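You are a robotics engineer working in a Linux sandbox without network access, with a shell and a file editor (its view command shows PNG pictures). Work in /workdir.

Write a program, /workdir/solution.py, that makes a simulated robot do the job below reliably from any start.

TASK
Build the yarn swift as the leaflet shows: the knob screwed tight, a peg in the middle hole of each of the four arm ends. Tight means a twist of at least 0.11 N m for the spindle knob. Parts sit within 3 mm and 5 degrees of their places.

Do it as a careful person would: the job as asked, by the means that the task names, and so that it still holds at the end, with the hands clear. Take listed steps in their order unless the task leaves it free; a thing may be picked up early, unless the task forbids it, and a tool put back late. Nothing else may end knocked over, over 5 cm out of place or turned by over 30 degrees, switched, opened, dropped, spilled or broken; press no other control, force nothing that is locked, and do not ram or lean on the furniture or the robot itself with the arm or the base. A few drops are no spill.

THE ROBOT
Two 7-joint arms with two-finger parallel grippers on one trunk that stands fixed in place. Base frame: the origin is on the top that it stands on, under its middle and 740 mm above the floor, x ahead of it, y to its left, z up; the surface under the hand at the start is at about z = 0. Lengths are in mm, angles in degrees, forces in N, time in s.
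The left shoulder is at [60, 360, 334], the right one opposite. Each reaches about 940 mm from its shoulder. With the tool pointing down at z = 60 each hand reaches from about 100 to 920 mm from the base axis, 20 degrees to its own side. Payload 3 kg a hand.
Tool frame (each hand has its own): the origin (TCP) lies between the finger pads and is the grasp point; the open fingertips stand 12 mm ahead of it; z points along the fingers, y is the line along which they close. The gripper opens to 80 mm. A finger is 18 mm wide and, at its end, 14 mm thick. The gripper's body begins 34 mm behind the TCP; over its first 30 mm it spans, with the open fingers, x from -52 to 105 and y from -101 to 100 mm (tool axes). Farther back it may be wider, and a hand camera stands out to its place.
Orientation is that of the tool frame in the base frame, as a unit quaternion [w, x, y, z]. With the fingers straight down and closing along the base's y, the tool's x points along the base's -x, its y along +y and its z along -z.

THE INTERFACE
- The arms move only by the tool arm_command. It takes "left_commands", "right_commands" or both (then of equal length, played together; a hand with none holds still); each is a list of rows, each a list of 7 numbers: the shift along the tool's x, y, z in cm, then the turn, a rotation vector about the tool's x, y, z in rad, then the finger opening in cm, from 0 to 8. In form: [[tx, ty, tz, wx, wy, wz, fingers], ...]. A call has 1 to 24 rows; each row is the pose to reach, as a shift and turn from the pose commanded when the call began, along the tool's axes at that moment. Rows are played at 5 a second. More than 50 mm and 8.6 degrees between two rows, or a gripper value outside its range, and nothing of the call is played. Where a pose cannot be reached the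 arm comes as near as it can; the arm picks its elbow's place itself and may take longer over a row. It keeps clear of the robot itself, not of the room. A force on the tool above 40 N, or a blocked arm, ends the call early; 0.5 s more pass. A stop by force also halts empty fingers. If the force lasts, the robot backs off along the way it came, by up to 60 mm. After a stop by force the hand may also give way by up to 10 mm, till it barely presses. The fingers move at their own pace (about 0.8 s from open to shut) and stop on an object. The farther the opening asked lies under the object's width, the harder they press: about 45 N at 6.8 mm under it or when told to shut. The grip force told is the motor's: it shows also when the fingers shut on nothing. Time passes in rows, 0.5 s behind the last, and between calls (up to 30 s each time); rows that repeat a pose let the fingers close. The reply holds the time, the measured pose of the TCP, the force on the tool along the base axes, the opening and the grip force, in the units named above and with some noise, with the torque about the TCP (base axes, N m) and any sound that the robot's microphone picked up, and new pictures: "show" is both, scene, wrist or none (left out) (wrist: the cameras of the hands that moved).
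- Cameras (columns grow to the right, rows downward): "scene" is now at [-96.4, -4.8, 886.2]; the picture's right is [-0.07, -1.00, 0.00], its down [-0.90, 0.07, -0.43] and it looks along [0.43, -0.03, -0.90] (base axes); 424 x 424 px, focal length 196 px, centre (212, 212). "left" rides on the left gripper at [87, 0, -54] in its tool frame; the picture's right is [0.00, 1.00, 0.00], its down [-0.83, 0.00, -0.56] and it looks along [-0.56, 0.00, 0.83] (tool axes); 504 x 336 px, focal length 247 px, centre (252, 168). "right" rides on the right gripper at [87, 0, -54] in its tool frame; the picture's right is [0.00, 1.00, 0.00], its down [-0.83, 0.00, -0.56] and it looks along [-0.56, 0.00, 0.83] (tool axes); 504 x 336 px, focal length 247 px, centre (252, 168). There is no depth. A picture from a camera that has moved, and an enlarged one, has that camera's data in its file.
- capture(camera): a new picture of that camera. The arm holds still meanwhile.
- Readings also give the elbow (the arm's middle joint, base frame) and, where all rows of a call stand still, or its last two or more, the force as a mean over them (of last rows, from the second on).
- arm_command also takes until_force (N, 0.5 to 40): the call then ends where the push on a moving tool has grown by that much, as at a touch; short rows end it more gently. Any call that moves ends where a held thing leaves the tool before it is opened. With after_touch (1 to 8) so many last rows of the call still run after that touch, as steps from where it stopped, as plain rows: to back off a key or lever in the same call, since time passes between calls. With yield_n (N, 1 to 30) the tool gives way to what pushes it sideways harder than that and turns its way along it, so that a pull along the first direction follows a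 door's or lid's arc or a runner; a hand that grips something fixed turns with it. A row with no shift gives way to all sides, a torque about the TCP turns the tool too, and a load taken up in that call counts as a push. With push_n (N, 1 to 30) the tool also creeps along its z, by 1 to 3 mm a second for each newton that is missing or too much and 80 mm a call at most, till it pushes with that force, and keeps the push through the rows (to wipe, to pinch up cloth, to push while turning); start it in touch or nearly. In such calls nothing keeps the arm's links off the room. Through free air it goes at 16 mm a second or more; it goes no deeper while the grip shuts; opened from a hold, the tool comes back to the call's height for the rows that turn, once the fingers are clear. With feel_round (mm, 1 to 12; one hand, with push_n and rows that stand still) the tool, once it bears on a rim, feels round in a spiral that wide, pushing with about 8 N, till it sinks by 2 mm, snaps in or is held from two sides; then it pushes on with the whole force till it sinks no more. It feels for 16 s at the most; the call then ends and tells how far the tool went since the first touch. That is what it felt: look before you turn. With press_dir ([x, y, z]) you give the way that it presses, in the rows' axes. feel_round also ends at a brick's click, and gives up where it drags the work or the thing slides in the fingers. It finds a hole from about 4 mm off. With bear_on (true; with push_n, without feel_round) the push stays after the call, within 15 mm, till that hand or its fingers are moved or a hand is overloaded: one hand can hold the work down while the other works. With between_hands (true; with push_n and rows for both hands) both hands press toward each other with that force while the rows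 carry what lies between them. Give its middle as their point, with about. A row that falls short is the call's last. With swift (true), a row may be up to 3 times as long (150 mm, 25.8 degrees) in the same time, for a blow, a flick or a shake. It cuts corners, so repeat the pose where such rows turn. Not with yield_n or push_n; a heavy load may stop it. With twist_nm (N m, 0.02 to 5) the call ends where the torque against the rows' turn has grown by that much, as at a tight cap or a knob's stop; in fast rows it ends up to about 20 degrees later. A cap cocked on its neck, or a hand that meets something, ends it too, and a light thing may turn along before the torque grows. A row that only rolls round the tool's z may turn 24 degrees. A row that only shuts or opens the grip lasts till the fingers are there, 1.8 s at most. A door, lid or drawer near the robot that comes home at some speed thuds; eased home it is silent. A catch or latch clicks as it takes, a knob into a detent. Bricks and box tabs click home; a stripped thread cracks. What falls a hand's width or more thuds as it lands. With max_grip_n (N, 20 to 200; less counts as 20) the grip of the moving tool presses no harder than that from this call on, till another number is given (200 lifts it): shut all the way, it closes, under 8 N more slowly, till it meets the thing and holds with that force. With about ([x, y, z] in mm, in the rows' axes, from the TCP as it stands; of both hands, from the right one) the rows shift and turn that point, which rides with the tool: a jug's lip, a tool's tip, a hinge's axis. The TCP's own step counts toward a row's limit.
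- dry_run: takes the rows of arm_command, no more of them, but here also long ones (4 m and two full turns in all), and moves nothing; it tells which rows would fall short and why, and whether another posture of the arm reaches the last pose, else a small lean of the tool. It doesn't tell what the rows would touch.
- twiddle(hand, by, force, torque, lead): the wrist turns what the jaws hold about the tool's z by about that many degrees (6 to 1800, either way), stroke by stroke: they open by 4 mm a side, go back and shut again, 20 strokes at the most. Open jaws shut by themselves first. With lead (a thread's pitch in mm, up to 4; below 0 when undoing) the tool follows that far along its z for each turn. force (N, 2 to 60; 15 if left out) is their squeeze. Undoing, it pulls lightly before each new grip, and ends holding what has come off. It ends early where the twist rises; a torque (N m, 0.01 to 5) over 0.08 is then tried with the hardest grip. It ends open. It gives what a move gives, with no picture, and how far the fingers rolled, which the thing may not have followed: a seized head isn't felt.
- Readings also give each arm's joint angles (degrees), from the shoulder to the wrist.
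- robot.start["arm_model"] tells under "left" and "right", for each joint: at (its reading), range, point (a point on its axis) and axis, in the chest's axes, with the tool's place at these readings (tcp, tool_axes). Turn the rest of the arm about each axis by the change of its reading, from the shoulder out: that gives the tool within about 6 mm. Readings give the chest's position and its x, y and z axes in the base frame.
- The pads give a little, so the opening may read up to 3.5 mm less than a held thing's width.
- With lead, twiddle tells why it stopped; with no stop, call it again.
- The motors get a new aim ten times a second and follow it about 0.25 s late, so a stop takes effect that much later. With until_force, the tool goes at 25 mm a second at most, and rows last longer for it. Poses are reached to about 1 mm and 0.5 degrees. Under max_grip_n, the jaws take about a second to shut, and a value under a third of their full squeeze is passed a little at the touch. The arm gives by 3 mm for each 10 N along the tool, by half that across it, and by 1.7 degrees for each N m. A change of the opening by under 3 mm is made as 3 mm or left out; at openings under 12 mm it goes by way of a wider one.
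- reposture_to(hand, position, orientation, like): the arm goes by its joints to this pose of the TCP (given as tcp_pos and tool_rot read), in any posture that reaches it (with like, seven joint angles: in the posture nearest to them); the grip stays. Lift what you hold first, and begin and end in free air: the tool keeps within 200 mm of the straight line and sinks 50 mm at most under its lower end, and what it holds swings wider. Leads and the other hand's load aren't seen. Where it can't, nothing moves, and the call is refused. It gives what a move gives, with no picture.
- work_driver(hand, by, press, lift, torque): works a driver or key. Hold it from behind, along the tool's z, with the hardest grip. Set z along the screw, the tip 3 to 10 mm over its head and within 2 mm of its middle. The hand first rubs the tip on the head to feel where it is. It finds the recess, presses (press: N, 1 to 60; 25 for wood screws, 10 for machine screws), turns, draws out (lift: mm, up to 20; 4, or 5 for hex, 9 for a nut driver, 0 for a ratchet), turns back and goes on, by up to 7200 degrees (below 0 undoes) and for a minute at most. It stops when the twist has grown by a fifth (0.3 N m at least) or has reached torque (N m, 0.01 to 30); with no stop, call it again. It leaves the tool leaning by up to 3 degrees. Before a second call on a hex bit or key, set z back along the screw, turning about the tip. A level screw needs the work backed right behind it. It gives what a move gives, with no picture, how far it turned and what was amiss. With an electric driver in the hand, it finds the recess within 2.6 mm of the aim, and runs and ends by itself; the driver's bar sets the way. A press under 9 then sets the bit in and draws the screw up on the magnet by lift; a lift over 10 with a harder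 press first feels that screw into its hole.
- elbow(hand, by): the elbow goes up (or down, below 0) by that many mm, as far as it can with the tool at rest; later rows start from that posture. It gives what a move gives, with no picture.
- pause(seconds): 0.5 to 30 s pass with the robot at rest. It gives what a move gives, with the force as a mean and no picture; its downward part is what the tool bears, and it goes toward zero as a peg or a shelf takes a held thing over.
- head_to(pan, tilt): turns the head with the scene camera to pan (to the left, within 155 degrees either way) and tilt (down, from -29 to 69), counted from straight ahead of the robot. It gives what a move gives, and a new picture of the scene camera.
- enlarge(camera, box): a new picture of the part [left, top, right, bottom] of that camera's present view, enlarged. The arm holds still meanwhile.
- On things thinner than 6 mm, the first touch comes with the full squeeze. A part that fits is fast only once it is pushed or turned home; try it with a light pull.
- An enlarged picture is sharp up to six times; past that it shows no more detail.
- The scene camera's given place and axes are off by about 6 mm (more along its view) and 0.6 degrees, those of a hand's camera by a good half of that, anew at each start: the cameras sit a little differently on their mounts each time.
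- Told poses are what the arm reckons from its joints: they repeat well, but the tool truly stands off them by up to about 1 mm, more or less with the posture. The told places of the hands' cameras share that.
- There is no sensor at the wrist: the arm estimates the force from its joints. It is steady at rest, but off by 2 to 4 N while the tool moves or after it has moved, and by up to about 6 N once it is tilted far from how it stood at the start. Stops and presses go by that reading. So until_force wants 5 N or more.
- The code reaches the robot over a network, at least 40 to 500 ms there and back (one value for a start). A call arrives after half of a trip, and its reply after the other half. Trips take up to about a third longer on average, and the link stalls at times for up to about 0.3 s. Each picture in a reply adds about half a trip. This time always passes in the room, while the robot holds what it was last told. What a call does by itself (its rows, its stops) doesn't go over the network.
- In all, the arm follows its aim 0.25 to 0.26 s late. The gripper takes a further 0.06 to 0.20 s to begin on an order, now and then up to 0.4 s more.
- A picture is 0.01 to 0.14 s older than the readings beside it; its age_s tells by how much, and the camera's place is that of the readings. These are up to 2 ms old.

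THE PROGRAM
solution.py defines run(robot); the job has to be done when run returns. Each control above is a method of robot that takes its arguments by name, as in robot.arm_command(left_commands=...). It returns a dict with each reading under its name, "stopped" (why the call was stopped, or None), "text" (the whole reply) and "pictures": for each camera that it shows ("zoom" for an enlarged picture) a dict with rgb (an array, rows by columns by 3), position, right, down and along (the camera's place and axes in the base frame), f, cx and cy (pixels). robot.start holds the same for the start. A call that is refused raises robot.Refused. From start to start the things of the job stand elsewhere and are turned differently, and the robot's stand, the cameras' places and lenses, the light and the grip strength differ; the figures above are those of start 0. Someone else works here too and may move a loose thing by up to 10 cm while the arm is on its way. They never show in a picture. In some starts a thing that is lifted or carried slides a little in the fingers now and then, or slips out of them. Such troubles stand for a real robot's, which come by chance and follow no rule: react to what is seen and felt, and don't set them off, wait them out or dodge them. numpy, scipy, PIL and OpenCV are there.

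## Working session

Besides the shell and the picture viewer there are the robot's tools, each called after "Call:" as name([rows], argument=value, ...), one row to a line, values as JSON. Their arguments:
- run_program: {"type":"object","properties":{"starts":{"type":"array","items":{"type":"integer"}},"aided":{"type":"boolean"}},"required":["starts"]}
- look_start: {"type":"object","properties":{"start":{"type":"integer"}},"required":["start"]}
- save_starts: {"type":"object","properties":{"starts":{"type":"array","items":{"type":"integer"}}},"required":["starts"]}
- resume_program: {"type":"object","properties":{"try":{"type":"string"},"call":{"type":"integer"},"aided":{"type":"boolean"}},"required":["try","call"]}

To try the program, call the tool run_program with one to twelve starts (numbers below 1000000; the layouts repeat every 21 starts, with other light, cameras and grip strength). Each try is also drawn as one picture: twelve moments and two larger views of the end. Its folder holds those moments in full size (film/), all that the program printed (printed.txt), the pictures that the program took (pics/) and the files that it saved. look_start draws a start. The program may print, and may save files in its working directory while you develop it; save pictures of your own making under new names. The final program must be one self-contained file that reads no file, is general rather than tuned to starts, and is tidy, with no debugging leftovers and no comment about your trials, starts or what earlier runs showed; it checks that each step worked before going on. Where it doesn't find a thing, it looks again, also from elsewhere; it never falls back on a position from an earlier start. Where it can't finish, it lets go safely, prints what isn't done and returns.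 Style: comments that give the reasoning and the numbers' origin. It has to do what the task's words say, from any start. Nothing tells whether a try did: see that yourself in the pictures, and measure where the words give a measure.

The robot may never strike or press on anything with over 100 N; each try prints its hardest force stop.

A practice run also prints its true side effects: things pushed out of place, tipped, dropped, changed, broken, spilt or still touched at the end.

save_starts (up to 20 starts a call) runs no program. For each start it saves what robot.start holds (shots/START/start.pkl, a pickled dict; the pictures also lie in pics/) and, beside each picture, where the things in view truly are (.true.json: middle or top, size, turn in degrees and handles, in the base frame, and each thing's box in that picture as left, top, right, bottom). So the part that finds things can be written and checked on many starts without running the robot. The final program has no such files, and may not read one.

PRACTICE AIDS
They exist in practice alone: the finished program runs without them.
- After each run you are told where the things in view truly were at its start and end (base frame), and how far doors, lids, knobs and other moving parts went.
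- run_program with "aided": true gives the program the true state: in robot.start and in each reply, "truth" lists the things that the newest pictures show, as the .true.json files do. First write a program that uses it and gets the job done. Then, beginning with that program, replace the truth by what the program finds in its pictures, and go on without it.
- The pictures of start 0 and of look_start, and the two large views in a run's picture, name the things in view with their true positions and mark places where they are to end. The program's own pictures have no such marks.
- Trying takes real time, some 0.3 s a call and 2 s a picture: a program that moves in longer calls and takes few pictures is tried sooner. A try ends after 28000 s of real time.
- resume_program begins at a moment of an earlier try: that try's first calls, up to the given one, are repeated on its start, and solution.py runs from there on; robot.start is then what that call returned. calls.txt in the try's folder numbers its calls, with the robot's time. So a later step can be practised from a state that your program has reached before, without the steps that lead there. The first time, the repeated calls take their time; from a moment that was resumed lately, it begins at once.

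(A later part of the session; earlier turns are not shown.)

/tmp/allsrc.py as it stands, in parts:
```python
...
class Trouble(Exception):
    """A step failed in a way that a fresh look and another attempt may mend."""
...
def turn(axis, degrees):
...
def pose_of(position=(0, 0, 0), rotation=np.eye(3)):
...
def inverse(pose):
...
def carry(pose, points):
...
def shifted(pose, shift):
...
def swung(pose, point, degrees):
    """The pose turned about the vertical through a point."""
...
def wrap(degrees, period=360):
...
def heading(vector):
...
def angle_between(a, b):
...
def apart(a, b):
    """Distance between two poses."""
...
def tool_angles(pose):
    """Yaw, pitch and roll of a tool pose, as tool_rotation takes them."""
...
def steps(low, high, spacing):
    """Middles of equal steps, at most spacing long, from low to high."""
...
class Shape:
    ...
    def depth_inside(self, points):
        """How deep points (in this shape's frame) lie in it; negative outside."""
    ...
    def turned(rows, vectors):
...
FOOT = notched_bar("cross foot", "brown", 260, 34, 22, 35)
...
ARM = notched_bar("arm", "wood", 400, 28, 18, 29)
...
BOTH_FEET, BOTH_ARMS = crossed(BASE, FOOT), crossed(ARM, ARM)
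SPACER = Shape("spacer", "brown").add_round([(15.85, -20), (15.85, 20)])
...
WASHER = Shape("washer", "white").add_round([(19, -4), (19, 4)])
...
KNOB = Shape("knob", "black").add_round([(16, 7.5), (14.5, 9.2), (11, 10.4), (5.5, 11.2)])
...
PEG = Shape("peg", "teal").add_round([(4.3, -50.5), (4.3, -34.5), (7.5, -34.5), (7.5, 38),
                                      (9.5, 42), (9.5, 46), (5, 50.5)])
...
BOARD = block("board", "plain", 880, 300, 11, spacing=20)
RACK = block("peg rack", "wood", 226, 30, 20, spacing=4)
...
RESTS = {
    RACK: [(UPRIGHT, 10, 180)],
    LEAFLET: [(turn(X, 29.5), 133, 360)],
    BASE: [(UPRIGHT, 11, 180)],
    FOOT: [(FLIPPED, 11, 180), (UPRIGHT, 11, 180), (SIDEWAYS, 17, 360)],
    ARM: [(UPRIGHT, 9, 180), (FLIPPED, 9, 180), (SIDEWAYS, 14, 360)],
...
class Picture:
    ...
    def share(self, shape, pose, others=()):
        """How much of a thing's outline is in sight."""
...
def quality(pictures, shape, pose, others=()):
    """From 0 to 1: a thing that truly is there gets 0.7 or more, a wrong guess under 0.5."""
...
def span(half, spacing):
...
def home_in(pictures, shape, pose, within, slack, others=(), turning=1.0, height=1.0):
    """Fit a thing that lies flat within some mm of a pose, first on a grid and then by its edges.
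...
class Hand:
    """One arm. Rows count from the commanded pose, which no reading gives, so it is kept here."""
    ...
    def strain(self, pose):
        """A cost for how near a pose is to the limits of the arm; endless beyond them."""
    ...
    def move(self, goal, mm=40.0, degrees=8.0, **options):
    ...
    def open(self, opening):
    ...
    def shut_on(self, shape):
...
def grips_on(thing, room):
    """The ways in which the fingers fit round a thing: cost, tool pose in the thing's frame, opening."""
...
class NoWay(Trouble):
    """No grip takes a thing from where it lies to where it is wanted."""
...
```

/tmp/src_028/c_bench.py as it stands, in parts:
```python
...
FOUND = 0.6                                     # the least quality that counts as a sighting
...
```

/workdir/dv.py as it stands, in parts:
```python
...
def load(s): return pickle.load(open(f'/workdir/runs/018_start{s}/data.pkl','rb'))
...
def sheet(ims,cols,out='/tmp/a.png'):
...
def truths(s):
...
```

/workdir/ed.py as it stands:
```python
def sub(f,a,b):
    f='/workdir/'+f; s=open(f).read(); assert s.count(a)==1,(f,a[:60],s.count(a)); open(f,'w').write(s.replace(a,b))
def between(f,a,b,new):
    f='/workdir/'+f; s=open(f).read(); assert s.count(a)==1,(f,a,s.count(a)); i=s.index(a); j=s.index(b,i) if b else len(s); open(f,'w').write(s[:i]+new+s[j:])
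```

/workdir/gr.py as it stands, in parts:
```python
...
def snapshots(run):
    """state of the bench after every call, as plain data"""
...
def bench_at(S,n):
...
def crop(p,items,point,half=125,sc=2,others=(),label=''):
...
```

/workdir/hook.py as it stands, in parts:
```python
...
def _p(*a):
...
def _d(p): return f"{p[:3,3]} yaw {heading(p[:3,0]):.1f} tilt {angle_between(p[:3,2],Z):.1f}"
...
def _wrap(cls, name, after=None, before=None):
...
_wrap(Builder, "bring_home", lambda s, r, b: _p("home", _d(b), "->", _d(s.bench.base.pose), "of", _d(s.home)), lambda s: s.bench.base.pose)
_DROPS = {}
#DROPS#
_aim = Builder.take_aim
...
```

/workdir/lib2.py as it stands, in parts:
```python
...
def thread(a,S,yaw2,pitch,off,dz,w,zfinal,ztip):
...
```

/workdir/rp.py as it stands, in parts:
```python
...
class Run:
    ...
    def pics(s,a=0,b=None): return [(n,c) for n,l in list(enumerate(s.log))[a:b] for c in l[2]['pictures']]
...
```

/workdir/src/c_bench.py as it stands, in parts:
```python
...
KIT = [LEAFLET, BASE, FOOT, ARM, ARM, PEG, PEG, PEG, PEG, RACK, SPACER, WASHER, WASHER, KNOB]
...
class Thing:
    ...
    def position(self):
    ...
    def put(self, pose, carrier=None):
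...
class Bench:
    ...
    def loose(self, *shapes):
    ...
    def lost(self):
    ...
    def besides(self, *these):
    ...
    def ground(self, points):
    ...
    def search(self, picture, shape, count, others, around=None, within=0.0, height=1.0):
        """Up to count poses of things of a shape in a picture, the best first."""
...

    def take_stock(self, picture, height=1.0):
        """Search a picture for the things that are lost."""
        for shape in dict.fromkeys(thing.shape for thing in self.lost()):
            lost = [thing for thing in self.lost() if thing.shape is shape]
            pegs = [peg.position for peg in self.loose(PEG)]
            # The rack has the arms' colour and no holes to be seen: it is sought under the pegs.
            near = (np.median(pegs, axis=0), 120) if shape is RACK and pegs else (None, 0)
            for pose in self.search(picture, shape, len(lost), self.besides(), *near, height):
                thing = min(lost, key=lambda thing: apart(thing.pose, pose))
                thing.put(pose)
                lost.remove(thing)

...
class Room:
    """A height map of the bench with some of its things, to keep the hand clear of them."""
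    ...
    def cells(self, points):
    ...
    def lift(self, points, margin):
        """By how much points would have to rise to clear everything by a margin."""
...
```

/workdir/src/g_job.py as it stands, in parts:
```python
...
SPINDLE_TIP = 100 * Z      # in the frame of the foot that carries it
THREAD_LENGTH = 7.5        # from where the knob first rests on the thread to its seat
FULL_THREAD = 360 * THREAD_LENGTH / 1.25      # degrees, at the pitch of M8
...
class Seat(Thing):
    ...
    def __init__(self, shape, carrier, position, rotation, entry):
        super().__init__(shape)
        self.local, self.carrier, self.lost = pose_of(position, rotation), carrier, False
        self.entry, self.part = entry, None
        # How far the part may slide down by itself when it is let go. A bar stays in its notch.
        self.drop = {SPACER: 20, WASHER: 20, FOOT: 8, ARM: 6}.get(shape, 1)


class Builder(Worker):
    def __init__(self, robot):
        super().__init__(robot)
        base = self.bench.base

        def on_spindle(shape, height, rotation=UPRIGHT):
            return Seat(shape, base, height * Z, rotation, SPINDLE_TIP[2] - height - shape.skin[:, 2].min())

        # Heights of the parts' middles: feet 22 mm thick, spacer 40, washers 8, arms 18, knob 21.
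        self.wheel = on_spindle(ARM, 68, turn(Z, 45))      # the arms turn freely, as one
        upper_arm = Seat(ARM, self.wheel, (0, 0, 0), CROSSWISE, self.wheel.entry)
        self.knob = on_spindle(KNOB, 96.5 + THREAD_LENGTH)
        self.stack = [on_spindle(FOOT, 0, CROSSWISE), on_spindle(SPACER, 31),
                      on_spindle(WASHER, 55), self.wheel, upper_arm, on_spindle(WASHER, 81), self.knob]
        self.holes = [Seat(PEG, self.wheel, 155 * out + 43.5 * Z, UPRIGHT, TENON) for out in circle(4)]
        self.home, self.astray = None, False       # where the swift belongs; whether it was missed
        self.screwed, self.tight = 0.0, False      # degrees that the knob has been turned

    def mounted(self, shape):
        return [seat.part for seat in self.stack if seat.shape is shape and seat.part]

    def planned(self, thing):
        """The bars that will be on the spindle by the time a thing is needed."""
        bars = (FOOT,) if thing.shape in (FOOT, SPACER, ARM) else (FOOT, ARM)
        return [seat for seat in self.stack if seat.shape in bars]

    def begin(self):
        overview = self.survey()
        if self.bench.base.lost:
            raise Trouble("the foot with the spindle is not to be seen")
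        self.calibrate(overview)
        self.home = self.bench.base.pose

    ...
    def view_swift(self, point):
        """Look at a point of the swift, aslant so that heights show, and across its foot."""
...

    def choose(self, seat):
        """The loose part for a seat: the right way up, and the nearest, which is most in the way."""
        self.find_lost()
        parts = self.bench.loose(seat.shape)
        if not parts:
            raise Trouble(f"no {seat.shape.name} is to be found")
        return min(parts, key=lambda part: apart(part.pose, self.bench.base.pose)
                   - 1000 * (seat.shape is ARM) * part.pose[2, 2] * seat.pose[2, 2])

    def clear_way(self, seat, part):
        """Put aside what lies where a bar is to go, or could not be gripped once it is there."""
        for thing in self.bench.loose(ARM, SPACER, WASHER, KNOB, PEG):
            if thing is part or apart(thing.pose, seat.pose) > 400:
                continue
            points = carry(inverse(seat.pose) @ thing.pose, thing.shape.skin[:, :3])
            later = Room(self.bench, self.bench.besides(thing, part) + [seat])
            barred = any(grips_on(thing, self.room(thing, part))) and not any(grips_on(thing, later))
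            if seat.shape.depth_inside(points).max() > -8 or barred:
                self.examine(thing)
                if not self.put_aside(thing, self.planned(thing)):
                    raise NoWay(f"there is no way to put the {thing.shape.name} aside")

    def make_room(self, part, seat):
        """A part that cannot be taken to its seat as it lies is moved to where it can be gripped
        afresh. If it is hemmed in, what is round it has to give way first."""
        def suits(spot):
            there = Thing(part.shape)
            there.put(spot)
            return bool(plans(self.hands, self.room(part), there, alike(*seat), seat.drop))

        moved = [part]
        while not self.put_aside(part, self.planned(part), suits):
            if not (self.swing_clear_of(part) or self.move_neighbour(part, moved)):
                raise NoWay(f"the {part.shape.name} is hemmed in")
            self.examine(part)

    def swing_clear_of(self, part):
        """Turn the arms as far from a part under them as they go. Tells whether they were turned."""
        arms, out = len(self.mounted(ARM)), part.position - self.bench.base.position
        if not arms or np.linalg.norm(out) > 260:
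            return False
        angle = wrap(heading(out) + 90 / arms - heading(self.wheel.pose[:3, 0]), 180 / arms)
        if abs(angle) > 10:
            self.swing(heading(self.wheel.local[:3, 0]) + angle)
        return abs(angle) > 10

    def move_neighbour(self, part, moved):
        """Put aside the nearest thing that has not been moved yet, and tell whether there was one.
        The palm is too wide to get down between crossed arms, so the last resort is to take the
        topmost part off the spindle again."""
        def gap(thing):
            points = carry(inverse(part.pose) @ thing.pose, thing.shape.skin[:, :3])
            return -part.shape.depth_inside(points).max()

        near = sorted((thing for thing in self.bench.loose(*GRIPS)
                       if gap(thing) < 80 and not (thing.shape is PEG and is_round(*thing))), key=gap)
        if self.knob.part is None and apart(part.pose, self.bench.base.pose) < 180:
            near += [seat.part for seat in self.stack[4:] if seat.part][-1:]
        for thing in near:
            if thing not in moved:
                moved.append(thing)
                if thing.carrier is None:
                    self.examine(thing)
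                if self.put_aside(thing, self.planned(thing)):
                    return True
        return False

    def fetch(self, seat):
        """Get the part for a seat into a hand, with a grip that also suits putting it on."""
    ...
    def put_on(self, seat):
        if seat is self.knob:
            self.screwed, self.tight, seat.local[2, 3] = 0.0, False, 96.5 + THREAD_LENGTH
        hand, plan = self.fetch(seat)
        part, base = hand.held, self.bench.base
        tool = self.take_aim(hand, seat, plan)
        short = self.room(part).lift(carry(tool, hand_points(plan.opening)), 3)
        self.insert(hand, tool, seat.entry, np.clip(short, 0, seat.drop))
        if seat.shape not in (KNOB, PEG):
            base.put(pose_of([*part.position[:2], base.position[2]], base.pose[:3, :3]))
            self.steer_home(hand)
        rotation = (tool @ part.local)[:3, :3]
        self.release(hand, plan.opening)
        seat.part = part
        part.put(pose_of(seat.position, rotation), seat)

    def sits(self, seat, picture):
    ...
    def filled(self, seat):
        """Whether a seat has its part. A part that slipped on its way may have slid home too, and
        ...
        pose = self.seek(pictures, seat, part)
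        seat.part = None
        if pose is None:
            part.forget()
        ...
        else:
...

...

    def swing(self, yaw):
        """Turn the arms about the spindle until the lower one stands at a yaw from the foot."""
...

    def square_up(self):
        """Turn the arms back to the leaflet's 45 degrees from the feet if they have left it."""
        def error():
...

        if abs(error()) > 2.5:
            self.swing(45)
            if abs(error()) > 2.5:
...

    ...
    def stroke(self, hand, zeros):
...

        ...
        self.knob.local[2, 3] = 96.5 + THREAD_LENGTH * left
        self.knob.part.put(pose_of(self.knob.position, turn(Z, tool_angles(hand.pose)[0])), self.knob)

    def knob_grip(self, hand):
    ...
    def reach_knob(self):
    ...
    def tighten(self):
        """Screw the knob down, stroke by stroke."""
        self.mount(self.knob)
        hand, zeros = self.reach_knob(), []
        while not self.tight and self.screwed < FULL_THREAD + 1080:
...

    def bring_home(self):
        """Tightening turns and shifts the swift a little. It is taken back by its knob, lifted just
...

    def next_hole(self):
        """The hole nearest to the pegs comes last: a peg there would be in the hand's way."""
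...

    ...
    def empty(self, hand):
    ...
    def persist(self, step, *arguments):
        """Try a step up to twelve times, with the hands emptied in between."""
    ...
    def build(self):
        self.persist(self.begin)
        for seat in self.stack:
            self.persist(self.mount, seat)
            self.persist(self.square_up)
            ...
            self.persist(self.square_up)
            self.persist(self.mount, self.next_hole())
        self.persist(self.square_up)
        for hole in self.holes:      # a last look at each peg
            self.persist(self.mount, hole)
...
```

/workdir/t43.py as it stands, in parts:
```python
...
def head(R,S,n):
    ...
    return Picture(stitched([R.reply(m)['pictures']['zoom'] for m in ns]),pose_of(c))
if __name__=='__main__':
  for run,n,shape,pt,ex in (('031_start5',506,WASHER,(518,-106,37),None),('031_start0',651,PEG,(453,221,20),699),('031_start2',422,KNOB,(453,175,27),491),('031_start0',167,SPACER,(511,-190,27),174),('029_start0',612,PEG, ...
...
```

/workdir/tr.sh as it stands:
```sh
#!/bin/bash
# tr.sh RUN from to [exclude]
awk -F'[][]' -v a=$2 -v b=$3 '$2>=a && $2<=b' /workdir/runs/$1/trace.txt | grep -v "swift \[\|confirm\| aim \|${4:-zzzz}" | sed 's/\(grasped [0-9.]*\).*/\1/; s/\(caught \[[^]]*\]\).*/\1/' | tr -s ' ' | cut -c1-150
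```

```bash
cd /workdir && python3 - <<'E'
from ed import *
between('src/g_job.py','    def swing_clear_of(self, part):','    def move_neighbour','''    def swing_clear_of(self, part):
        """Turn the arms as far from a part under them as the pegs in the rack allow. Tells whether
        they were turned."""
        def is_open(angle):
            return all(room.lift(carry(swung(arm.pose, base.position, angle), ARM.skin[:, :3]), 6) <= 0
                       for arm in arms)

        arms, base = self.mounted(ARM), self.bench.base
        if not arms or apart(part.pose, base.pose) > 260:
            return False
        room = Room(self.bench, [thing for thing in self.bench.loose(*KIT) if thing not in (part, base)])
        angles = [angle for sign in (-1, 1) for angle in itertools.takewhile(is_open, sign * np.arange(0, 90, 5))]
        bearing = heading(part.position - base.position) - heading(self.wheel.pose[:3, 0])
        angle = max(angles, key=lambda a: abs(wrap(bearing - a, 180 / len(arms))) - abs(a) / 10, default=0)
        if abs(angle) > 5:
            self.swing(heading(self.wheel.local[:3, 0]) + angle)
        return abs(angle) > 5

''')
sub('src/g_job.py','''        self.entry, self.part = entry, None
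''','''        self.entry, self.given = entry, None
''')
sub('src/g_job.py','''.get(shape, 1)

''','''.get(shape, 1)

    @property
    def part(self):
        """The part that it was given, for as long as that is there."""
        return self.given if self.given and self.given.carrier is self and not self.given.lost else None

    def give(self, part, rotation):
        self.given = part
        part.put(pose_of(self.position, rotation), self)

''')
sub('src/g_job.py','''        seat.part = part
        part.put(pose_of(seat.position, rotation), seat)
''','''        seat.give(part, rotation)
''')
sub('src/g_job.py','''        seat.part = None
        if pose is None:''','''        if pose is None:''')
sub('src/g_job.py','''            seat.part = part
            part.put(seat.pose, seat)
''','''            seat.give(part, seat.pose[:3, :3])
''')
sub('src/g_job.py','''        self.knob.part.put(pose_of(self.knob.position, turn(Z, tool_angles(hand.pose)[0])), self.knob)
''','''        self.knob.give(self.knob.part, turn(Z, tool_angles(hand.pose)[0]))
''')
sub('src/g_job.py','''    def swing(self, yaw):''','''    def stack_up(self, last):
        """Fill a seat on the spindle, and first any under it whose part had to come off again."""
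        for seat in self.stack[:self.stack.index(last) + 1]:
            if seat is last or seat.part is None:
                self.mount(seat)

    def swing(self, yaw):''')
sub('src/g_job.py','''        self.mount(self.knob)
''','''        self.stack_up(self.knob)
''')
sub('src/g_job.py','''        for seat in self.stack:
            self.persist(self.mount, seat)''','''        for seat in self.stack:
            self.persist(self.stack_up, seat)''')
E
cat > t45.py <<'E'
"""synthetic: a part lies somewhere round the swift; can the logic get it to its seat?"""
from dv import *
import collections as C
class Rb:
    Refused=RuntimeError
    def __init__(s,st): s.start=pickle.load(open(f'/workdir/shots/{st}/start.pkl','rb'))
Hand.reaches=lambda s,p:True
class M(Builder):
    def examine(s,t): pass
    def find_lost(s): pass
    def use(s,h): return h
    def grasp(s,t,pl):
        h=pl.hand; h.pose=h.aim=t.pose@pl.grip; h.held=t; t.source=t.pose; t.put(t.pose,h); h.look=lambda:None
        def mv(g,**k): h.pose=h.aim=shifted(g,3*Z)
        h.move=mv; h.open=lambda o:setattr(h,'held',None); return h
    def travel(s,h,g,o=None): h.pose=h.aim=g
    def fit_in_hand(s,*a): pass
    def put_down(s,h,*a): s.acts.append('aside '+h.held.shape.name); Builder.put_down(s,h,*a)
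    def swing(s,yaw):
        axis,bar=s.bench.base.position,s.mounted(ARM)[-1]; angle=wrap(yaw-heading(s.wheel.local[:3,0]),180)
        ways=[c+h.strain(bar.pose@g)+h.strain(swung(bar.pose@g,axis,angle)) for c,g,o in grips_on(bar,s.room(bar)) for h in s.hands]
        if min(ways,default=np.inf)==np.inf: raise NoWay('no swing')
        s.acts.append('swing'); s.wheel.put(swung(s.wheel.pose,axis,angle),s.bench.base)
    def mount(s,seat):
        if seat.part: return
        h,pl=s.fetch(seat); t=h.held; h.held=None; seat.give(t,(pl.place@t.local)[:3,:3])
def scene(st,k):
    b=M(Rb(st)); b.acts=[]; T=truths(st); B=b.bench
    B.board=[p for s,p in T if s is BOARD][0]
    for s,p in T:
        for t in B.things:
            if t.shape is s and t.lost: t.put(p); break
    pegs=B.loose(PEG); B.things[KIT.index(RACK)].put(pose_of([*np.mean([p.position for p in pegs],0)[:2],21],turn(Z,heading(pegs[0].position-pegs[1].position))))
    for seat in b.stack[:k]:
        seat.give(b.choose(seat),seat.pose[:3,:3])
    return b
if __name__=='__main__':
  rng=np.random.default_rng(int(sys.argv[1])); N=int(sys.argv[2]); ks=eval(sys.argv[3])
  _pr=print
  for k in ks:
    for i in range(N):
        st=int(rng.integers(10)); b=scene(st,k); B=b.bench
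        seat=b.stack[k] if k<7 else b.next_hole(); part=b.choose(seat); o=B.besides(part); src_=part.position
        low=Room(B,[t for t in o if t.position[2]<60])
        while True:
            p=src_+(seat.position-src_)*rng.uniform(0.3,1)+rng.normal(0,30,3); rests=RESTS[part.shape][part.shape is PEG:]; r,h,_=rests[rng.integers(len(rests))]
            pose=pose_of([p[0],p[1],B.ground(p[None])[0]+h],turn(Z,rng.uniform(0,360))@r)
            top=low.top[low.cells(p)]
            if 0<low.lift(pose[None,:3,3]-h*Z,2)<25 and part.shape is WASHER and apart(pose,B.base.pose)>40: pose=shifted(pose,Z*(low.lift(pose[None,:3,3]-h*Z,2)-2))
            pts=carry(pose,part.shape.skin[:,:3])
            if all(t.shape.depth_inside(carry(inverse(t.pose),pts)).max()<0.5 for t in o): break
        part.put(pose); t0=time.time(); msgs=[]
        print=lambda *a: msgs.append(a[0])
        if k==7: b.choose=lambda seat:part
        try: b.persist(b.stack_up,seat) if k<7 else b.persist(b.mount,seat); ok='ok  '
        except Trouble: ok='FAIL'
        _pr(ok,k,st,part.shape.name,(pose[:3,3]-B.base.position).round(),f'r {np.hypot(*(pose[:3,3]-B.base.position)[:2]):.0f} tilt {angle_between(pose[:3,2],Z):.0f}',b.acts[:7],f'{time.time()-t0:.0f}s',msgs[-1][11:] if ok=='FAIL' else '',flush=True)
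E
(timeout 550 python3 t45.py 1 14 "[5,6]" > /tmp/o1 2>&1 &) ; timeout 550 python3 t45.py 2 10 "[7,1,2]" > /tmp/o2 2>&1; sleep 20; cat /tmp/o1 /tmp/o2
```

```text
Once more: there is no way to take the washer as it lies.
ok   5 4 washer [ 10. -49.  15.] r 50 tilt 0 ['swing', 'aside arm', 'swing', 'aside washer'] 15s 
ok   5 5 washer [  -9. -199.   -8.] r 199 tilt 0 [] 1s 
ok   5 0 washer [  30. -186.   -8.] r 188 tilt 0 [] 1s 
Once more: there is no way to take the washer as it lies.
ok   5 2 washer [-105.  138.   -8.] r 173 tilt 0 ['swing', 'aside washer'] 6s 
ok   5 4 washer [   3. -227.   -8.] r 227 tilt 0 [] 1s 
ok   5 7 washer [  26. -196.   -8.] r 198 tilt 0 [] 1s 
Traceback (most recent call last):
  File "/workdir/t45.py", line 42, in <module>
    st=int(rng.integers(10)); b=scene(st,k); B=b.bench
                                ~~~~~^^^^^^
  File "/workdir/t45.py", line 28, in scene
    b=M(Rb(st)); b.acts=[]; T=truths(st); B=b.bench
                              ~~~~~~^^^^
  File "/workdir/dv.py", line 37, in truths
    L=json.load(open(f'/workdir/shots/{s%21}/pics/000_scene.true.json'))['things']
                ~~~~^^^^^^^^^^^^^^^^^^^^^^^^^^^^^^^^^^^^^^^^^^^^^^^^^^^
FileNotFoundError: [Errno 2] No such file or directory: '/workdir/shots/3/pics/000_scene.true.json'
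Once more: the peg is hemmed in.
Once more: the peg is hemmed in.
Once more: the peg is hemmed in.
Once more: the peg is hemmed in.
Once more: the peg is hemmed in.
Once more: the peg is hemmed in.
Once more: the peg is hemmed in.
Once more: the peg is hemmed in.
Once more: the peg is hemmed in.
Once more: the peg is hemmed in.
Once more: the peg is hemmed in.
Once more: the peg is hemmed in.
Traceback (most recent call last):
  File "/workdir/t45.py", line 57, in <module>
    _pr(ok,k,st,part.shape.name,(pose[:3,3]-B.base.position).round(),f'r {np.hypot(*(pose[:3,3]-B.base.position)[:2]):.0f} tilt {angle_between(pose[:3,2],Z):.0f}',b.acts[:7],f'{time.time()-t0:.0f}s',msgs[-1][11:] if ok=='FAIL' else '',flush=True)
                                                                                                                                                                                                       ~~~~^^^^
IndexError: list index out of range
```

```bash
cd /workdir && ls shots; sed -i 's/st=int(rng.integers(10))/st=int(rng.choice([int(s) for s in sorted(os.listdir("shots")) if int(s)<10]))/; s/^        print=lambda.*/        sys.modules["dv"].print=lambda *a: msgs.append(a[0])/' t45.py; (timeout 550 python3 t45.py 1 14 "[5,6]" > /tmp/o1 2>&1 &) ; timeout 550 python3 t45.py 2 14 "[7,1,2]" > /tmp/o2 2>&1; sleep 20; cat /tmp/o1 /tmp/o2 | grep -v "\[\] [0-9]*s $"; cat /tmp/o1 /tmp/o2 | wc -l
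```

```text
0
1
2
21
22
23
24
25
26
27
28
29
3
30
4
42
43
44
45
46
47
48
49
5
50
51
6
7
8
9
ok   5 4 washer [ 10. -49.  15.] r 50 tilt 0 ['swing', 'aside arm', 'swing', 'aside washer'] 17s 
ok   5 2 washer [-105.  138.   -8.] r 173 tilt 0 ['swing', 'aside washer'] 8s 
Traceback (most recent call last):
  File "/workdir/t45.py", line 42, in <module>
    st=int(rng.choice([int(s) for s in sorted(os.listdir("shots")) if int(s)<10])); b=scene(st,k); B=b.bench
                                                                                      ~~~~~^^^^^^
  File "/workdir/t45.py", line 28, in scene
    b=M(Rb(st)); b.acts=[]; T=truths(st); B=b.bench
                              ~~~~~~^^^^
  File "/workdir/dv.py", line 37, in truths
    L=json.load(open(f'/workdir/shots/{s%21}/pics/000_scene.true.json'))['things']
                ~~~~^^^^^^^^^^^^^^^^^^^^^^^^^^^^^^^^^^^^^^^^^^^^^^^^^^^
FileNotFoundError: [Errno 2] No such file or directory: '/workdir/shots/3/pics/000_scene.true.json'
FAIL 7 8 peg [ 87. -99.  -2.] r 132 tilt 90 ['swing'] 8s the peg is hemmed in.
FAIL 7 2 peg [125. -64.  -2.] r 140 tilt 90 ['swing'] 13s the peg is hemmed in.
FAIL 7 5 peg [ 52. -91.  -2.] r 105 tilt 90 ['swing'] 7s the peg is hemmed in.
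FAIL 7 5 peg [-62.  89.  -2.] r 108 tilt 90 ['swing'] 6s the peg is hemmed in.
FAIL 7 2 peg [ 88. -45.  -2.] r 99 tilt 90 ['swing'] 5s the peg is hemmed in.
FAIL 7 8 peg [ 75. -87.  -2.] r 115 tilt 90 ['swing'] 5s the peg is hemmed in.
FAIL 7 5 peg [124. -71.  -2.] r 143 tilt 90 ['swing'] 6s the peg is hemmed in.
ok   7 1 peg [132. -93.  -2.] r 162 tilt 90 ['swing', 'aside peg'] 3s 
ok   7 9 peg [117. -86.  -2.] r 146 tilt 90 ['swing', 'aside peg'] 3s 
FAIL 7 9 peg [105. -89.  -2.] r 137 tilt 90 ['swing'] 5s the peg is hemmed in.
FAIL 7 8 peg [ 107. -109.   -2.] r 153 tilt 90 ['swing'] 5s the peg is hemmed in.
FAIL 7 9 peg [-52. 108.  -2.] r 120 tilt 90 ['swing'] 5s the peg is hemmed in.
FAIL 7 8 peg [120. -58.  -2.] r 133 tilt 90 ['swing'] 6s the peg is hemmed in.
ok   7 2 peg [115. -92.  -2.] r 147 tilt 90 ['swing', 'aside peg'] 4s 
FAIL 1 6 spacer [-37. -65.   5.] r 75 tilt 90 [] 7s the spacer is hemmed in.
Traceback (most recent call last):
  File "/workdir/t45.py", line 42, in <module>
    st=int(rng.choice([int(s) for s in sorted(os.listdir("shots")) if int(s)<10])); b=scene(st,k); B=b.bench
                                                                                      ~~~~~^^^^^^
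  File "/workdir/t45.py", line 28, in scene
    b=M(Rb(st)); b.acts=[]; T=truths(st); B=b.bench
                              ~~~~~~^^^^
  File "/workdir/dv.py", line 37, in truths
    L=json.load(open(f'/workdir/shots/{s%21}/pics/000_scene.true.json'))['things']
                ~~~~^^^^^^^^^^^^^^^^^^^^^^^^^^^^^^^^^^^^^^^^^^^^^^^^^^^
FileNotFoundError: [Errno 2] No such file or directory: '/workdir/shots/3/pics/000_scene.true.json'
52
```

```bash
cd /workdir && python3 - <<'E'
from ed import *
between('src/g_job.py','    def bring_home(self):','    def next_hole','''    def rise_for(self, room, pose):
        """How far the swift would have to rise from a pose to clear the things in a room."""
        base = self.bench.base
        parts = [base] + [seat.part for seat in self.stack + self.holes if seat.part]
        points = np.vstack([carry(pose @ inverse(base.pose) @ own, shape.skin[:, :3]) for shape, own in parts])
        return max(0, room.lift(points + 1.5 * Z, 6))

    def carry_swift(self, goal):
        """Take the swift to a pose by its tight knob. The first 3 mm of lift bear its weight, so
        that no twist comes on the thread."""
        hand, base, room = self.reach_knob(), self.bench.base, self.surroundings()
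        way = base.position - goal[:3, 3]
        lift = Z * (3 + max(self.rise_for(room, shifted(goal, part * way)) for part in steps(0, 1, 0.05)))
        end, pace = goal @ inverse(base.pose) @ hand.aim, np.clip(np.linalg.norm(way) / 15, 1, 8)
        hand.shut_on(KNOB)
        base.put(base.pose, hand)
        self.astray = True
        try:
            for pose in (shifted(hand.aim, lift), shifted(end, lift), end):
                hand.move(pose, mm=pace, degrees=1)
        finally:
            base.put(pose_of([*base.position[:2], goal[2, 3]], turn(Z, heading(base.pose[:3, 0]))))
        hand.open(46)
        self.view_swift(self.knob.position)

    def carry_clear_of(self, part):
        """Once its knob is tight, the whole swift can give way to a part that lies between its feet.
        Tells whether it did."""
        if not self.tight or apart(part.pose, self.bench.base.pose) > 210:
            return False
        room = self.surroundings()
        for along in sorted(span(360, 20), key=abs):
            goal = shifted(self.home, along * self.bench.board[:3, 0])
            if apart(goal, part.pose) > 220 and not self.rise_for(room, goal):
                self.carry_swift(goal)
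                return True
        return False

    def bring_home(self):
        """Put the swift back where it belongs. Tightening, too, turns and shifts it a little."""
        base = self.bench.base
        for _ in range(3):
            there = apart(base.pose, self.home) < 1.8 and angle_between(base.pose[:3, 0], self.home[:3, 0]) < 3
            if there or self.rise_for(self.surroundings(), self.home):
                return
            self.carry_swift(self.home)

''')
sub('src/g_job.py','''        room = Room(self.bench, [thing for thing in self.bench.loose(*KIT) if thing not in (part, base)])
''','''        room = self.surroundings(part)
''')
sub('src/g_job.py','''    def planned(self, thing):''','''    def surroundings(self, *without):
        """The room that the things round the swift take."""
        return Room(self.bench, [thing for thing in self.bench.loose(*KIT) if thing not in (self.bench.base, *without)])

    def planned(self, thing):''')
sub('src/g_job.py','''self.move_neighbour(part, moved)):''','''self.move_neighbour(part, moved) or self.carry_clear_of(part)):''')
sub('src/g_job.py','''self.stack[4:] if''','''self.stack if''')
sub('src/g_job.py','''            self.persist(self.mount, self.next_hole())
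''','''            self.persist(self.mount, self.next_hole())
            self.persist(self.bring_home)
''')
sub('t45.py','''    def mount(s,seat):''','''    def carry_swift(s,g): s.acts.append(f'carry {apart(g,s.bench.base.pose):.0f}'); s.bench.base.put(g)
    def mount(s,seat):''')
sub('t45.py','''    for seat in b.stack[:k]:''','''    b.home=B.base.pose; b.tight=k==7
    for seat in b.stack[:k]:''')
sub('t45.py','if int(s)<10]','if int(s)<10 and s!="3"]')
E
(timeout 550 python3 t45.py 1 24 "[5,6]" > /tmp/o1 2>&1 &) ; timeout 550 python3 t45.py 2 16 "[7,1,2]" > /tmp/o2 2>&1; sleep 40; cat /tmp/o1 /tmp/o2 | grep -v "\[\] [0-9]*s $"; cat /tmp/o1 /tmp/o2 | wc -l
```

```text
ok   5 5 washer [ 10. -49.  15.] r 50 tilt 0 ['swing', 'aside arm', 'swing', 'aside washer'] 17s 
ok   5 2 washer [-105.  138.   -8.] r 173 tilt 0 ['swing', 'aside washer'] 7s 
ok   5 2 washer [-111.  140.   -8.] r 178 tilt 0 ['swing', 'aside washer'] 8s 
ok   5 9 washer [ -10. -111.   15.] r 111 tilt 0 ['aside arm', 'aside washer'] 15s 
FAIL 5 8 washer [-38.  71.  -8.] r 81 tilt 0 ['swing', 'aside arm', 'swing', 'aside arm', 'aside washer'] 146s there is no way to put the peg aside.
ok   5 8 washer [-19. 151.  -8.] r 152 tilt 0 ['aside arm', 'swing', 'aside washer'] 8s 
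ok   5 8 washer [52. -2. 15.] r 52 tilt 0 ['aside arm', 'aside washer'] 8s 
ok   5 9 washer [  1. -61.  15.] r 61 tilt 0 ['aside arm', 'aside washer'] 7s 
ok   5 7 washer [ 20. -65.  15.] r 68 tilt 0 ['swing', 'aside arm', 'swing', 'aside arm', 'aside washer'] 12s 
ok   5 5 washer [ -33. -144.   -8.] r 147 tilt 0 ['swing', 'aside washer'] 5s 
ok   7 8 peg [  87. -219.   -2.] r 235 tilt 90 ['swing', 'carry 120', 'aside peg'] 2s 
ok   7 2 peg [ 125. -184.   -2.] r 222 tilt 90 ['swing', 'carry 120', 'aside peg'] 9s 
ok   7 6 peg [  52. -231.   -2.] r 237 tilt 90 ['swing', 'carry 140', 'aside peg'] 4s 
ok   7 5 peg [-62. 229.  -2.] r 237 tilt 90 ['swing', 'carry 140', 'aside peg'] 2s 
ok   7 2 peg [ 88. 215.  -2.] r 232 tilt 90 ['swing', 'carry 260', 'aside peg'] 2s 
ok   7 9 peg [  75. -207.   -2.] r 220 tilt 90 ['swing', 'carry 120', 'aside peg'] 3s 
ok   7 5 peg [ 124. -191.   -2.] r 228 tilt 90 ['swing', 'carry 120', 'aside peg'] 5s 
ok   7 0 peg [132. -93.  -2.] r 162 tilt 90 ['swing', 'aside peg'] 5s 
ok   7 9 peg [117. -86.  -2.] r 146 tilt 90 ['swing', 'aside peg'] 4s 
ok   7 9 peg [ 105. -209.   -2.] r 234 tilt 90 ['swing', 'carry 120', 'aside peg'] 3s 
ok   7 8 peg [ 107. -209.   -2.] r 235 tilt 90 ['swing', 'carry 100', 'aside peg'] 6s 
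ok   7 9 peg [-52. 228.  -2.] r 234 tilt 90 ['swing', 'carry 120', 'aside peg'] 3s 
ok   7 9 peg [ 120. -198.   -2.] r 232 tilt 90 ['swing', 'carry 140', 'aside peg'] 3s 
ok   7 2 peg [115. -92.  -2.] r 147 tilt 90 ['swing', 'aside peg'] 5s 
ok   7 8 peg [173. -80. -14.] r 191 tilt 90 ['aside peg'] 2s 
ok   7 9 peg [-29. 234.  -2.] r 236 tilt 90 ['swing', 'carry 80', 'aside peg'] 5s 
FAIL 1 9 spacer [ 38. -53.   5.] r 65 tilt 90 ['aside arm', 'aside arm', 'aside cross foot', 'aside washer', 'aside arm', 'aside cross foot', 'aside arm'] 81s the spacer is hemmed in.
ok   2 5 washer [-39. -38.  -8.] r 55 tilt 0 ['aside spacer', 'aside cross foot', 'aside washer'] 13s 
ok   2 9 washer [-45.  13.  15.] r 47 tilt 0 ['aside spacer', 'aside cross foot', 'aside washer'] 14s 
66
```

```bash
cd /workdir && python3 - <<'E'
from ed import *
between('src/g_job.py','    def planned(self, thing):','    def begin(self):','''    def planned(self, thing):
        """The bars that will be on the spindle by the time a thing is needed."""
        bars = [(BOTH_FEET, self.home), (BOTH_ARMS, self.home @ WHEEL)]
        return bars[:1] if thing.shape in (FOOT, SPACER, ARM) else bars

''')
sub('src/g_job.py','''THREAD_LENGTH = 7.5 ''','''WHEEL = pose_of(68 * Z, turn(Z, 45))      # the lower arm, likewise
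THREAD_LENGTH = 7.5 ''')
sub('src/g_job.py','on_spindle(ARM, 68, turn(Z, 45))','on_spindle(ARM, WHEEL[2, 3], WHEEL[:3, :3])')
sub('src/g_job.py','''            if seat is last or seat.part is None:
''','''            if seat is last or seat.part is None:
                self.square_up()
''')
sub('src/g_job.py','''        if abs(error()) > 2.5:
            self.swing(45)''','''        if not self.mounted(ARM):
            self.wheel.local = WHEEL
        if abs(error()) > 2.5:
            self.swing(45)''')
sub('src/g_job.py','''            self.persist(self.stack_up, seat)
            self.persist(self.square_up)
''','''            self.persist(self.stack_up, seat)
''')
E
sed -n '/def build/,/def withdraw/p' src/g_job.py; python3 t43.py; cat t39.py; python3 t39.py 2>&1 | tail -30
```

```text
    def build(self):
        self.persist(self.begin)
        for seat in self.stack:
            self.persist(self.stack_up, seat)
        self.persist(self.tighten)
        self.persist(self.bring_home)
        self.swift_height = 162      # with pegs
        for _ in self.holes:
            self.persist(self.square_up)
            self.persist(self.mount, self.next_hole())
            self.persist(self.bring_home)
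        self.persist(self.square_up)
        for hole in self.holes:      # a last look at each peg
            self.persist(self.mount, hole)

    def withdraw(self):
031_start5 washer False [ 517.14 -105.92   34.92] yaw -0.00 tilt 0.30 (518, -106, 37) 0.4s q 0.99
031_start0 peg False [409.89 276.35  65.33] yaw 0.01 tilt 0.58 (453, 221, 20) 0.2s q 0.82
    False True [409.89 276.35  65.33] yaw 0.01 tilt 0.58 q 0.01 False [409.89 276.35  65.33] yaw 0.01 tilt 0.58
031_start2 knob False [448.07 167.9   27.11] yaw 20.55 tilt 90.25 (453, 175, 27) 3.2s q 0.65
    False False [452.85 175.39  27.19] yaw -64.31 tilt 89.92 q 0.89 True [452.88 175.53  27.2 ] yaw -64.79 tilt 90.00
031_start0 spacer False [ 510.6  -189.18   23.73] yaw 118.25 tilt 90.49 (511, -190, 27) 0.4s q 0.86
    True False [ 511.08 -190.46   27.  ] yaw 118.76 tilt 90.00 q 0.89 True [ 511.07 -190.45   27.  ] yaw 118.72 tilt 90.00
029_start0 peg False [407.49 277.66  77.3 ] yaw -0.02 tilt 2.12 (571, -33, 82) 0.9s q 0.92
    False False [562.39 -46.59  66.5 ] yaw 0.00 tilt 0.00 q 0.24 True [571.11 -33.55  82.06] yaw -0.06 tilt 19.82
from t37 import *
for name,K in (('knob',KNOB),('peg',PEG)):
  D=data(['029_start1','029_start28','029_start3','029_start0'],name)
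  for lab,p,tool,prior,fit in D:
    print(lab,end=' ')
    y=tool[:3,1]; x=unit(np.cross(y,prior[:3,2])); A=np.column_stack([x,y,np.cross(x,y)])
    for sp in (deviations((3,.7,3),(1,5,1)),deviations((1.5,.7,0),(1,3,1)),deviations((.5,.7,0),(1,3,1))):
        f=refine([p],K,prior,sp,axes=A,reaches=(8,5,3,3))
        tip=K.skin[:,2].min()*Z
        print(((carry(f,tip)-carry(prior,tip))@A).round(1),f'{angle_between(f[:3,2],prior[:3,2]):.1f} {support([p],K,f):.2f}',end=' | ')
    print()
1:404r [-3.6  0.2  2.2] 2.1 0.94 | [0.5 0.4 0. ] 1.6 0.83 | [0.5 0.4 0. ] 1.5 0.83 | 
1:476l [-0.8 -0.3  0.5] 0.7 0.96 | [-0.2 -0.3  0. ] 0.3 0.97 | [-0.2 -0.3  0. ] 0.4 0.97 | 
28:392l [-0.4  0.1  0.7] 0.4 0.90 | [0.  0.2 0. ] 0.4 0.90 | [0.  0.2 0. ] 0.4 0.90 | 
3:436l [-0.9  0.3  1.1] 0.1 0.93 | [0.2 0.4 0. ] 1.3 0.92 | [0.2 0.4 0. ] 1.3 0.92 | 
0:423l [-0.8  0.1  0.7] 0.1 0.92 | [0.  0.1 0. ] 0.9 0.92 | [0.  0.1 0. ] 0.9 0.92 | 
1:700r [ 2.1 -0.2 -0.1] 3.1 0.99 | [ 2.  -0.2  0.1] 3.0 0.99 | [ 1.9 -0.2  0.1] 2.6 0.99 | 
1:750l [-2.1 -0.8  3.6] 1.5 0.99 | [-1.4 -0.7  0. ] 1.0 0.97 | [-1.4 -0.7  0. ] 1.0 0.97 | 
1:794r [ 3.  -0.2 -0.2] 2.5 0.97 | [ 2.8 -0.2  0. ] 2.5 0.97 | [ 2.9 -0.2  0.1] 2.8 0.97 | 
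1:831l [-1.8 -0.1  3.8] 2.0 0.93 | [-1.1 -0.   0. ] 0.9 0.90 | [-1.1 -0.   0. ] 0.9 0.90 | 
28:662r [ 2.4  0.6 -0.7] 3.1 0.99 | [1.8 0.6 0.1] 2.9 0.99 | [1.7 0.7 0. ] 2.4 0.99 | 
28:701l [ 4.8 -0.5 -4.3] 9.5 0.68 | [ 3.2 -0.4  0.2] 4.9 0.91 | [ 2.7 -0.7  0.1] 3.0 0.95 | 
28:737l [-2.2 -0.4  2.9] 9.4 0.90 | [ 2.9 -0.6  0. ] 1.6 0.98 | [ 3.1 -0.6  0.1] 2.8 0.97 | 
28:813l [ 3.1 -0.1 -2.2] 3.1 0.98 | [ 2.4 -0.1  0.2] 4.6 0.98 | [ 1.9 -0.2  0. ] 2.1 0.98 | 
28:846l [ 1.2  0.  -1.9] 2.8 0.92 | [0.2 0.  0. ] 2.4 1.00 | [-0.1 -0.   0. ] 1.2 0.98 | 
3:702r [-0.7  0.2 -0.7] 2.8 0.98 | [-1.4  0.2  0. ] 2.3 0.98 | [-2.9  0.2  0. ] 2.3 0.92 | 
3:738l [-1.7 -0.1  3.3] 1.2 0.98 | [-1. -0.  0.] 0.8 0.97 | [-0.9 -0.   0. ] 0.7 0.97 | 
3:772l [-1.5 -0.2  2.9] 0.8 0.96 | [-0.9 -0.2  0. ] 0.9 0.95 | [-0.9 -0.2  0. ] 0.9 0.96 | 
3:802l [-2.1  0.2  3. ] 1.0 0.88 | [-1.6  0.2  0. ] 0.9 0.86 | [-1.6  0.2  0. ] 0.9 0.86 | 
```

```bash
cd /workdir && cat > t44.py <<'E'
from t43 import *
ims=[]
for run,n in (('031_start0',651),('029_start0',612)):
    R=Run(run); S=snapshots(run); n=max(m for m,c in R.pics(0,n+1) if c=='zoom'); b=bench_at(S,n-1); t=b.lost()[0]
    p=head(R,S,n); print([(x.shape.name,x.position) for x in b.lost()], [x.position for x in b.besides() if x.shape in(PEG,RACK)])
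    b.take_stock(p,4); print([(x.position,x.lost) for x in b.things if x.shape in(PEG,RACK)])
    ims.append(crop(p,[tuple(x) for x in b.besides() if x.shape is PEG],np.array([420,240,40.]),160,3))
sheet(ims,2)
E
python3 t44.py; ./tr.sh 031_start0 635 705; ./tr.sh 029_start0 595 625
```

```text
[('peg', array([   -0.,    -0., -1000.]))] [array([415.17, 286.3 ,  65.5 ]), array([415.22, 228.07,  65.5 ]), array([415.01, 344.24,  65.5 ]), array([415.7 , 257.11,  15.96])]
[(array([415.17, 286.3 ,  65.5 ]), False), (array([415.22, 228.07,  65.5 ]), False), (array([415.01, 344.24,  65.5 ]), False), (array([409.89, 276.35,  65.33]), False), (array([415.7 , 257.11,  15.96]), False)]
[('peg', array([   -0.,    -0., -1000.]))] [array([414.76, 228.38,  65.5 ]), array([415.06, 286.65,  65.5 ]), array([414.31, 344.2 ,  65.5 ]), array([415.01, 257.45,  16.31])]
[(array([414.76, 228.38,  65.5 ]), False), (array([407.49, 277.66,  77.3 ]), False), (array([415.06, 286.65,  65.5 ]), False), (array([414.31, 344.2 ,  65.5 ]), False), (array([415.01, 257.45,  16.31]), False)]
[637] grasped 14.9
[641] Once more: forced drop of the peg.
[645] seek peg None
[651] survey lost: []
[657] examine peg [415.1 227.9 65.5] yaw 0.6 tilt 0.0 moved [-0.2 -0.2 -0. ] lost []
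[661] plan right cost 1.8 open 27 pick [415.1 227.9 92. 105.6 0. 0. ] place [ 626.8 -126.9 160. 61.5 0. -0. ]
[673] grasped 14.9
[677] in hand [ 1.4 0.2 -0. ] [ 0.1 -2.1 0. ] s 0.94
[686] inserted entry 16 end 0.0 at -0.4 off [ 0.4 -0.1] caught []
[690] sits peg True [ 0.2 -0.3 0. ] tilt 0.6 q 0.90
[699] Once more: the peg is not where it was.
[597] grasped 14.9
[601] Once more: forced drop of the peg.
[606] seek peg None
[612] survey lost: ['peg']
[623] Once more: the peg is not where it was.
```

View /tmp/a.png

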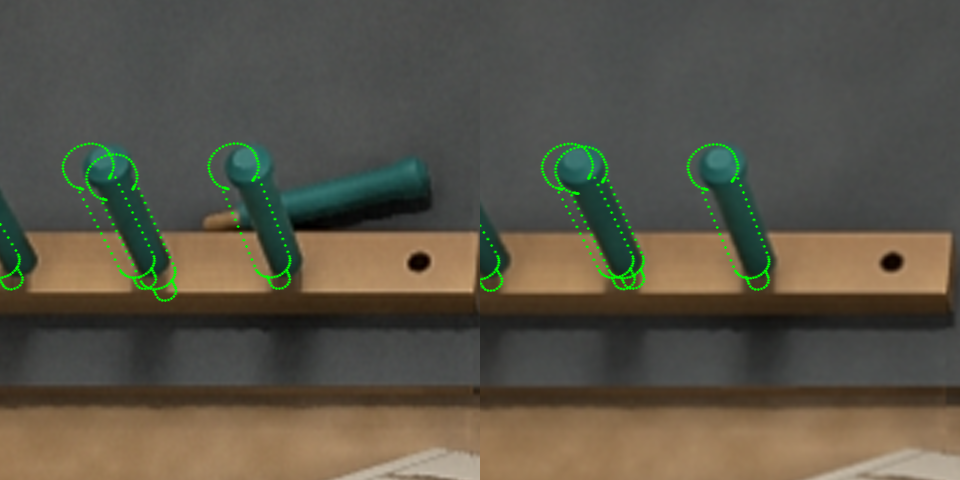

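```bash
cd /workdir && python3 - <<'E'
from ed import *
sub('src/c_bench.py','''            for pose in self.search(picture, shape, len(lost), self.besides(), *near, height):''','''            for pose in self.search(picture, shape, len(lost), self.as_seen(picture, shape.colour), *near, height):''')
sub('src/c_bench.py','''    def take_stock(self''','''    def as_seen(self, picture, colour):
        """The known things, those of a colour just where a picture has them. The head's view can
        be 6 mm off the hands', and no thing must be found a second time."""
        def fitted(thing):
            others = self.besides(thing)
            if thing.shape.colour == colour and picture.share(*thing, others) > 0.35:
                pose = home_in([picture], *thing, 8, 2, others, turning=0, height=0)
                if quality([picture], thing.shape, pose, others) > FOUND:
                    return pose
            return thing.pose

        return [(thing.shape, fitted(thing)) for thing in self.besides()]

    def take_stock(self''')
E
python3 t43.py
```

```text
031_start5 washer False [ 517.14 -105.92   34.92] yaw -0.00 tilt 0.30 (518, -106, 37) 0.5s q 0.99
031_start0 peg False [449.23 213.69  17.64] yaw 9.25 tilt 89.55 (453, 221, 20) 2.0s q 0.64
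    True False [453.72 220.74  19.5 ] yaw 14.96 tilt 90.00 q 0.70 True [453.71 220.77  19.5 ] yaw 14.93 tilt 90.00
031_start2 knob False [448.07 167.9   27.11] yaw 20.55 tilt 90.25 (453, 175, 27) 2.8s q 0.65
    False False [452.85 175.39  27.19] yaw -64.31 tilt 89.92 q 0.89 True [452.88 175.53  27.2 ] yaw -64.79 tilt 90.00
031_start0 spacer False [ 510.6  -189.18   23.73] yaw 118.25 tilt 90.49 (511, -190, 27) 0.6s q 0.86
    True False [ 511.08 -190.46   27.  ] yaw 118.76 tilt 90.00 q 0.89 True [ 511.07 -190.45   27.  ] yaw 118.72 tilt 90.00
029_start0 peg True [   -0.    -0. -1000.] yaw 0.00 tilt 0.00 (571, -33, 82) 1.8s q 0.00
    False False [562.39 -46.59  66.5 ] yaw 0.00 tilt 0.00 q 0.24 True [571.11 -33.55  82.06] yaw -0.06 tilt 19.82
```

```bash
cd /workdir && python3 - <<'E'
from ed import *
between('src/g_job.py','    def choose(self, seat):','    def clear_way','''    def choose(self, seat):
        """The loose part for a seat: the nearest, which is most in the way. An arm has to lie the
        right way up, and a fallen peg may have to wait until the rack is empty."""
        def rank(part):
            wrong = seat.shape is ARM and part.pose[2, 2] * seat.pose[2, 2] < 0.5
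            hemmed = seat.shape is PEG and not any(grips_on(part, self.room(part)))
            return wrong or hemmed, apart(part.pose, self.bench.base.pose)

        self.find_lost()
        parts = self.bench.loose(seat.shape)
        if not parts:
            raise Trouble(f"no {seat.shape.name} is to be found")
        return min(parts, key=rank)

''')
sub('hook.py','''_DROPS = {}
''','''_wrap(Builder, "carry_swift", lambda s, r, b, g: _p("  carried", _d(b), "->", _d(s.bench.base.pose), "goal", _d(g)), lambda s, g: s.bench.base.pose)
_DROPS = {}
''')
E
./build.sh "{0:[('peg',0.4,30)],2:[('knob',0.4,45)],4:[('peg',0.62,60)],5:[('washer',),('washer',0.7,0)]}"
```

```text
{522.9: [('peg', 0.4, 30)], 493.7: [('knob', 0.4, 45)], 509.4: [('peg', 0.62, 60)], 467.7: [('washer',), ('washer', 0.7, 0)]}
2293 solution.py
```

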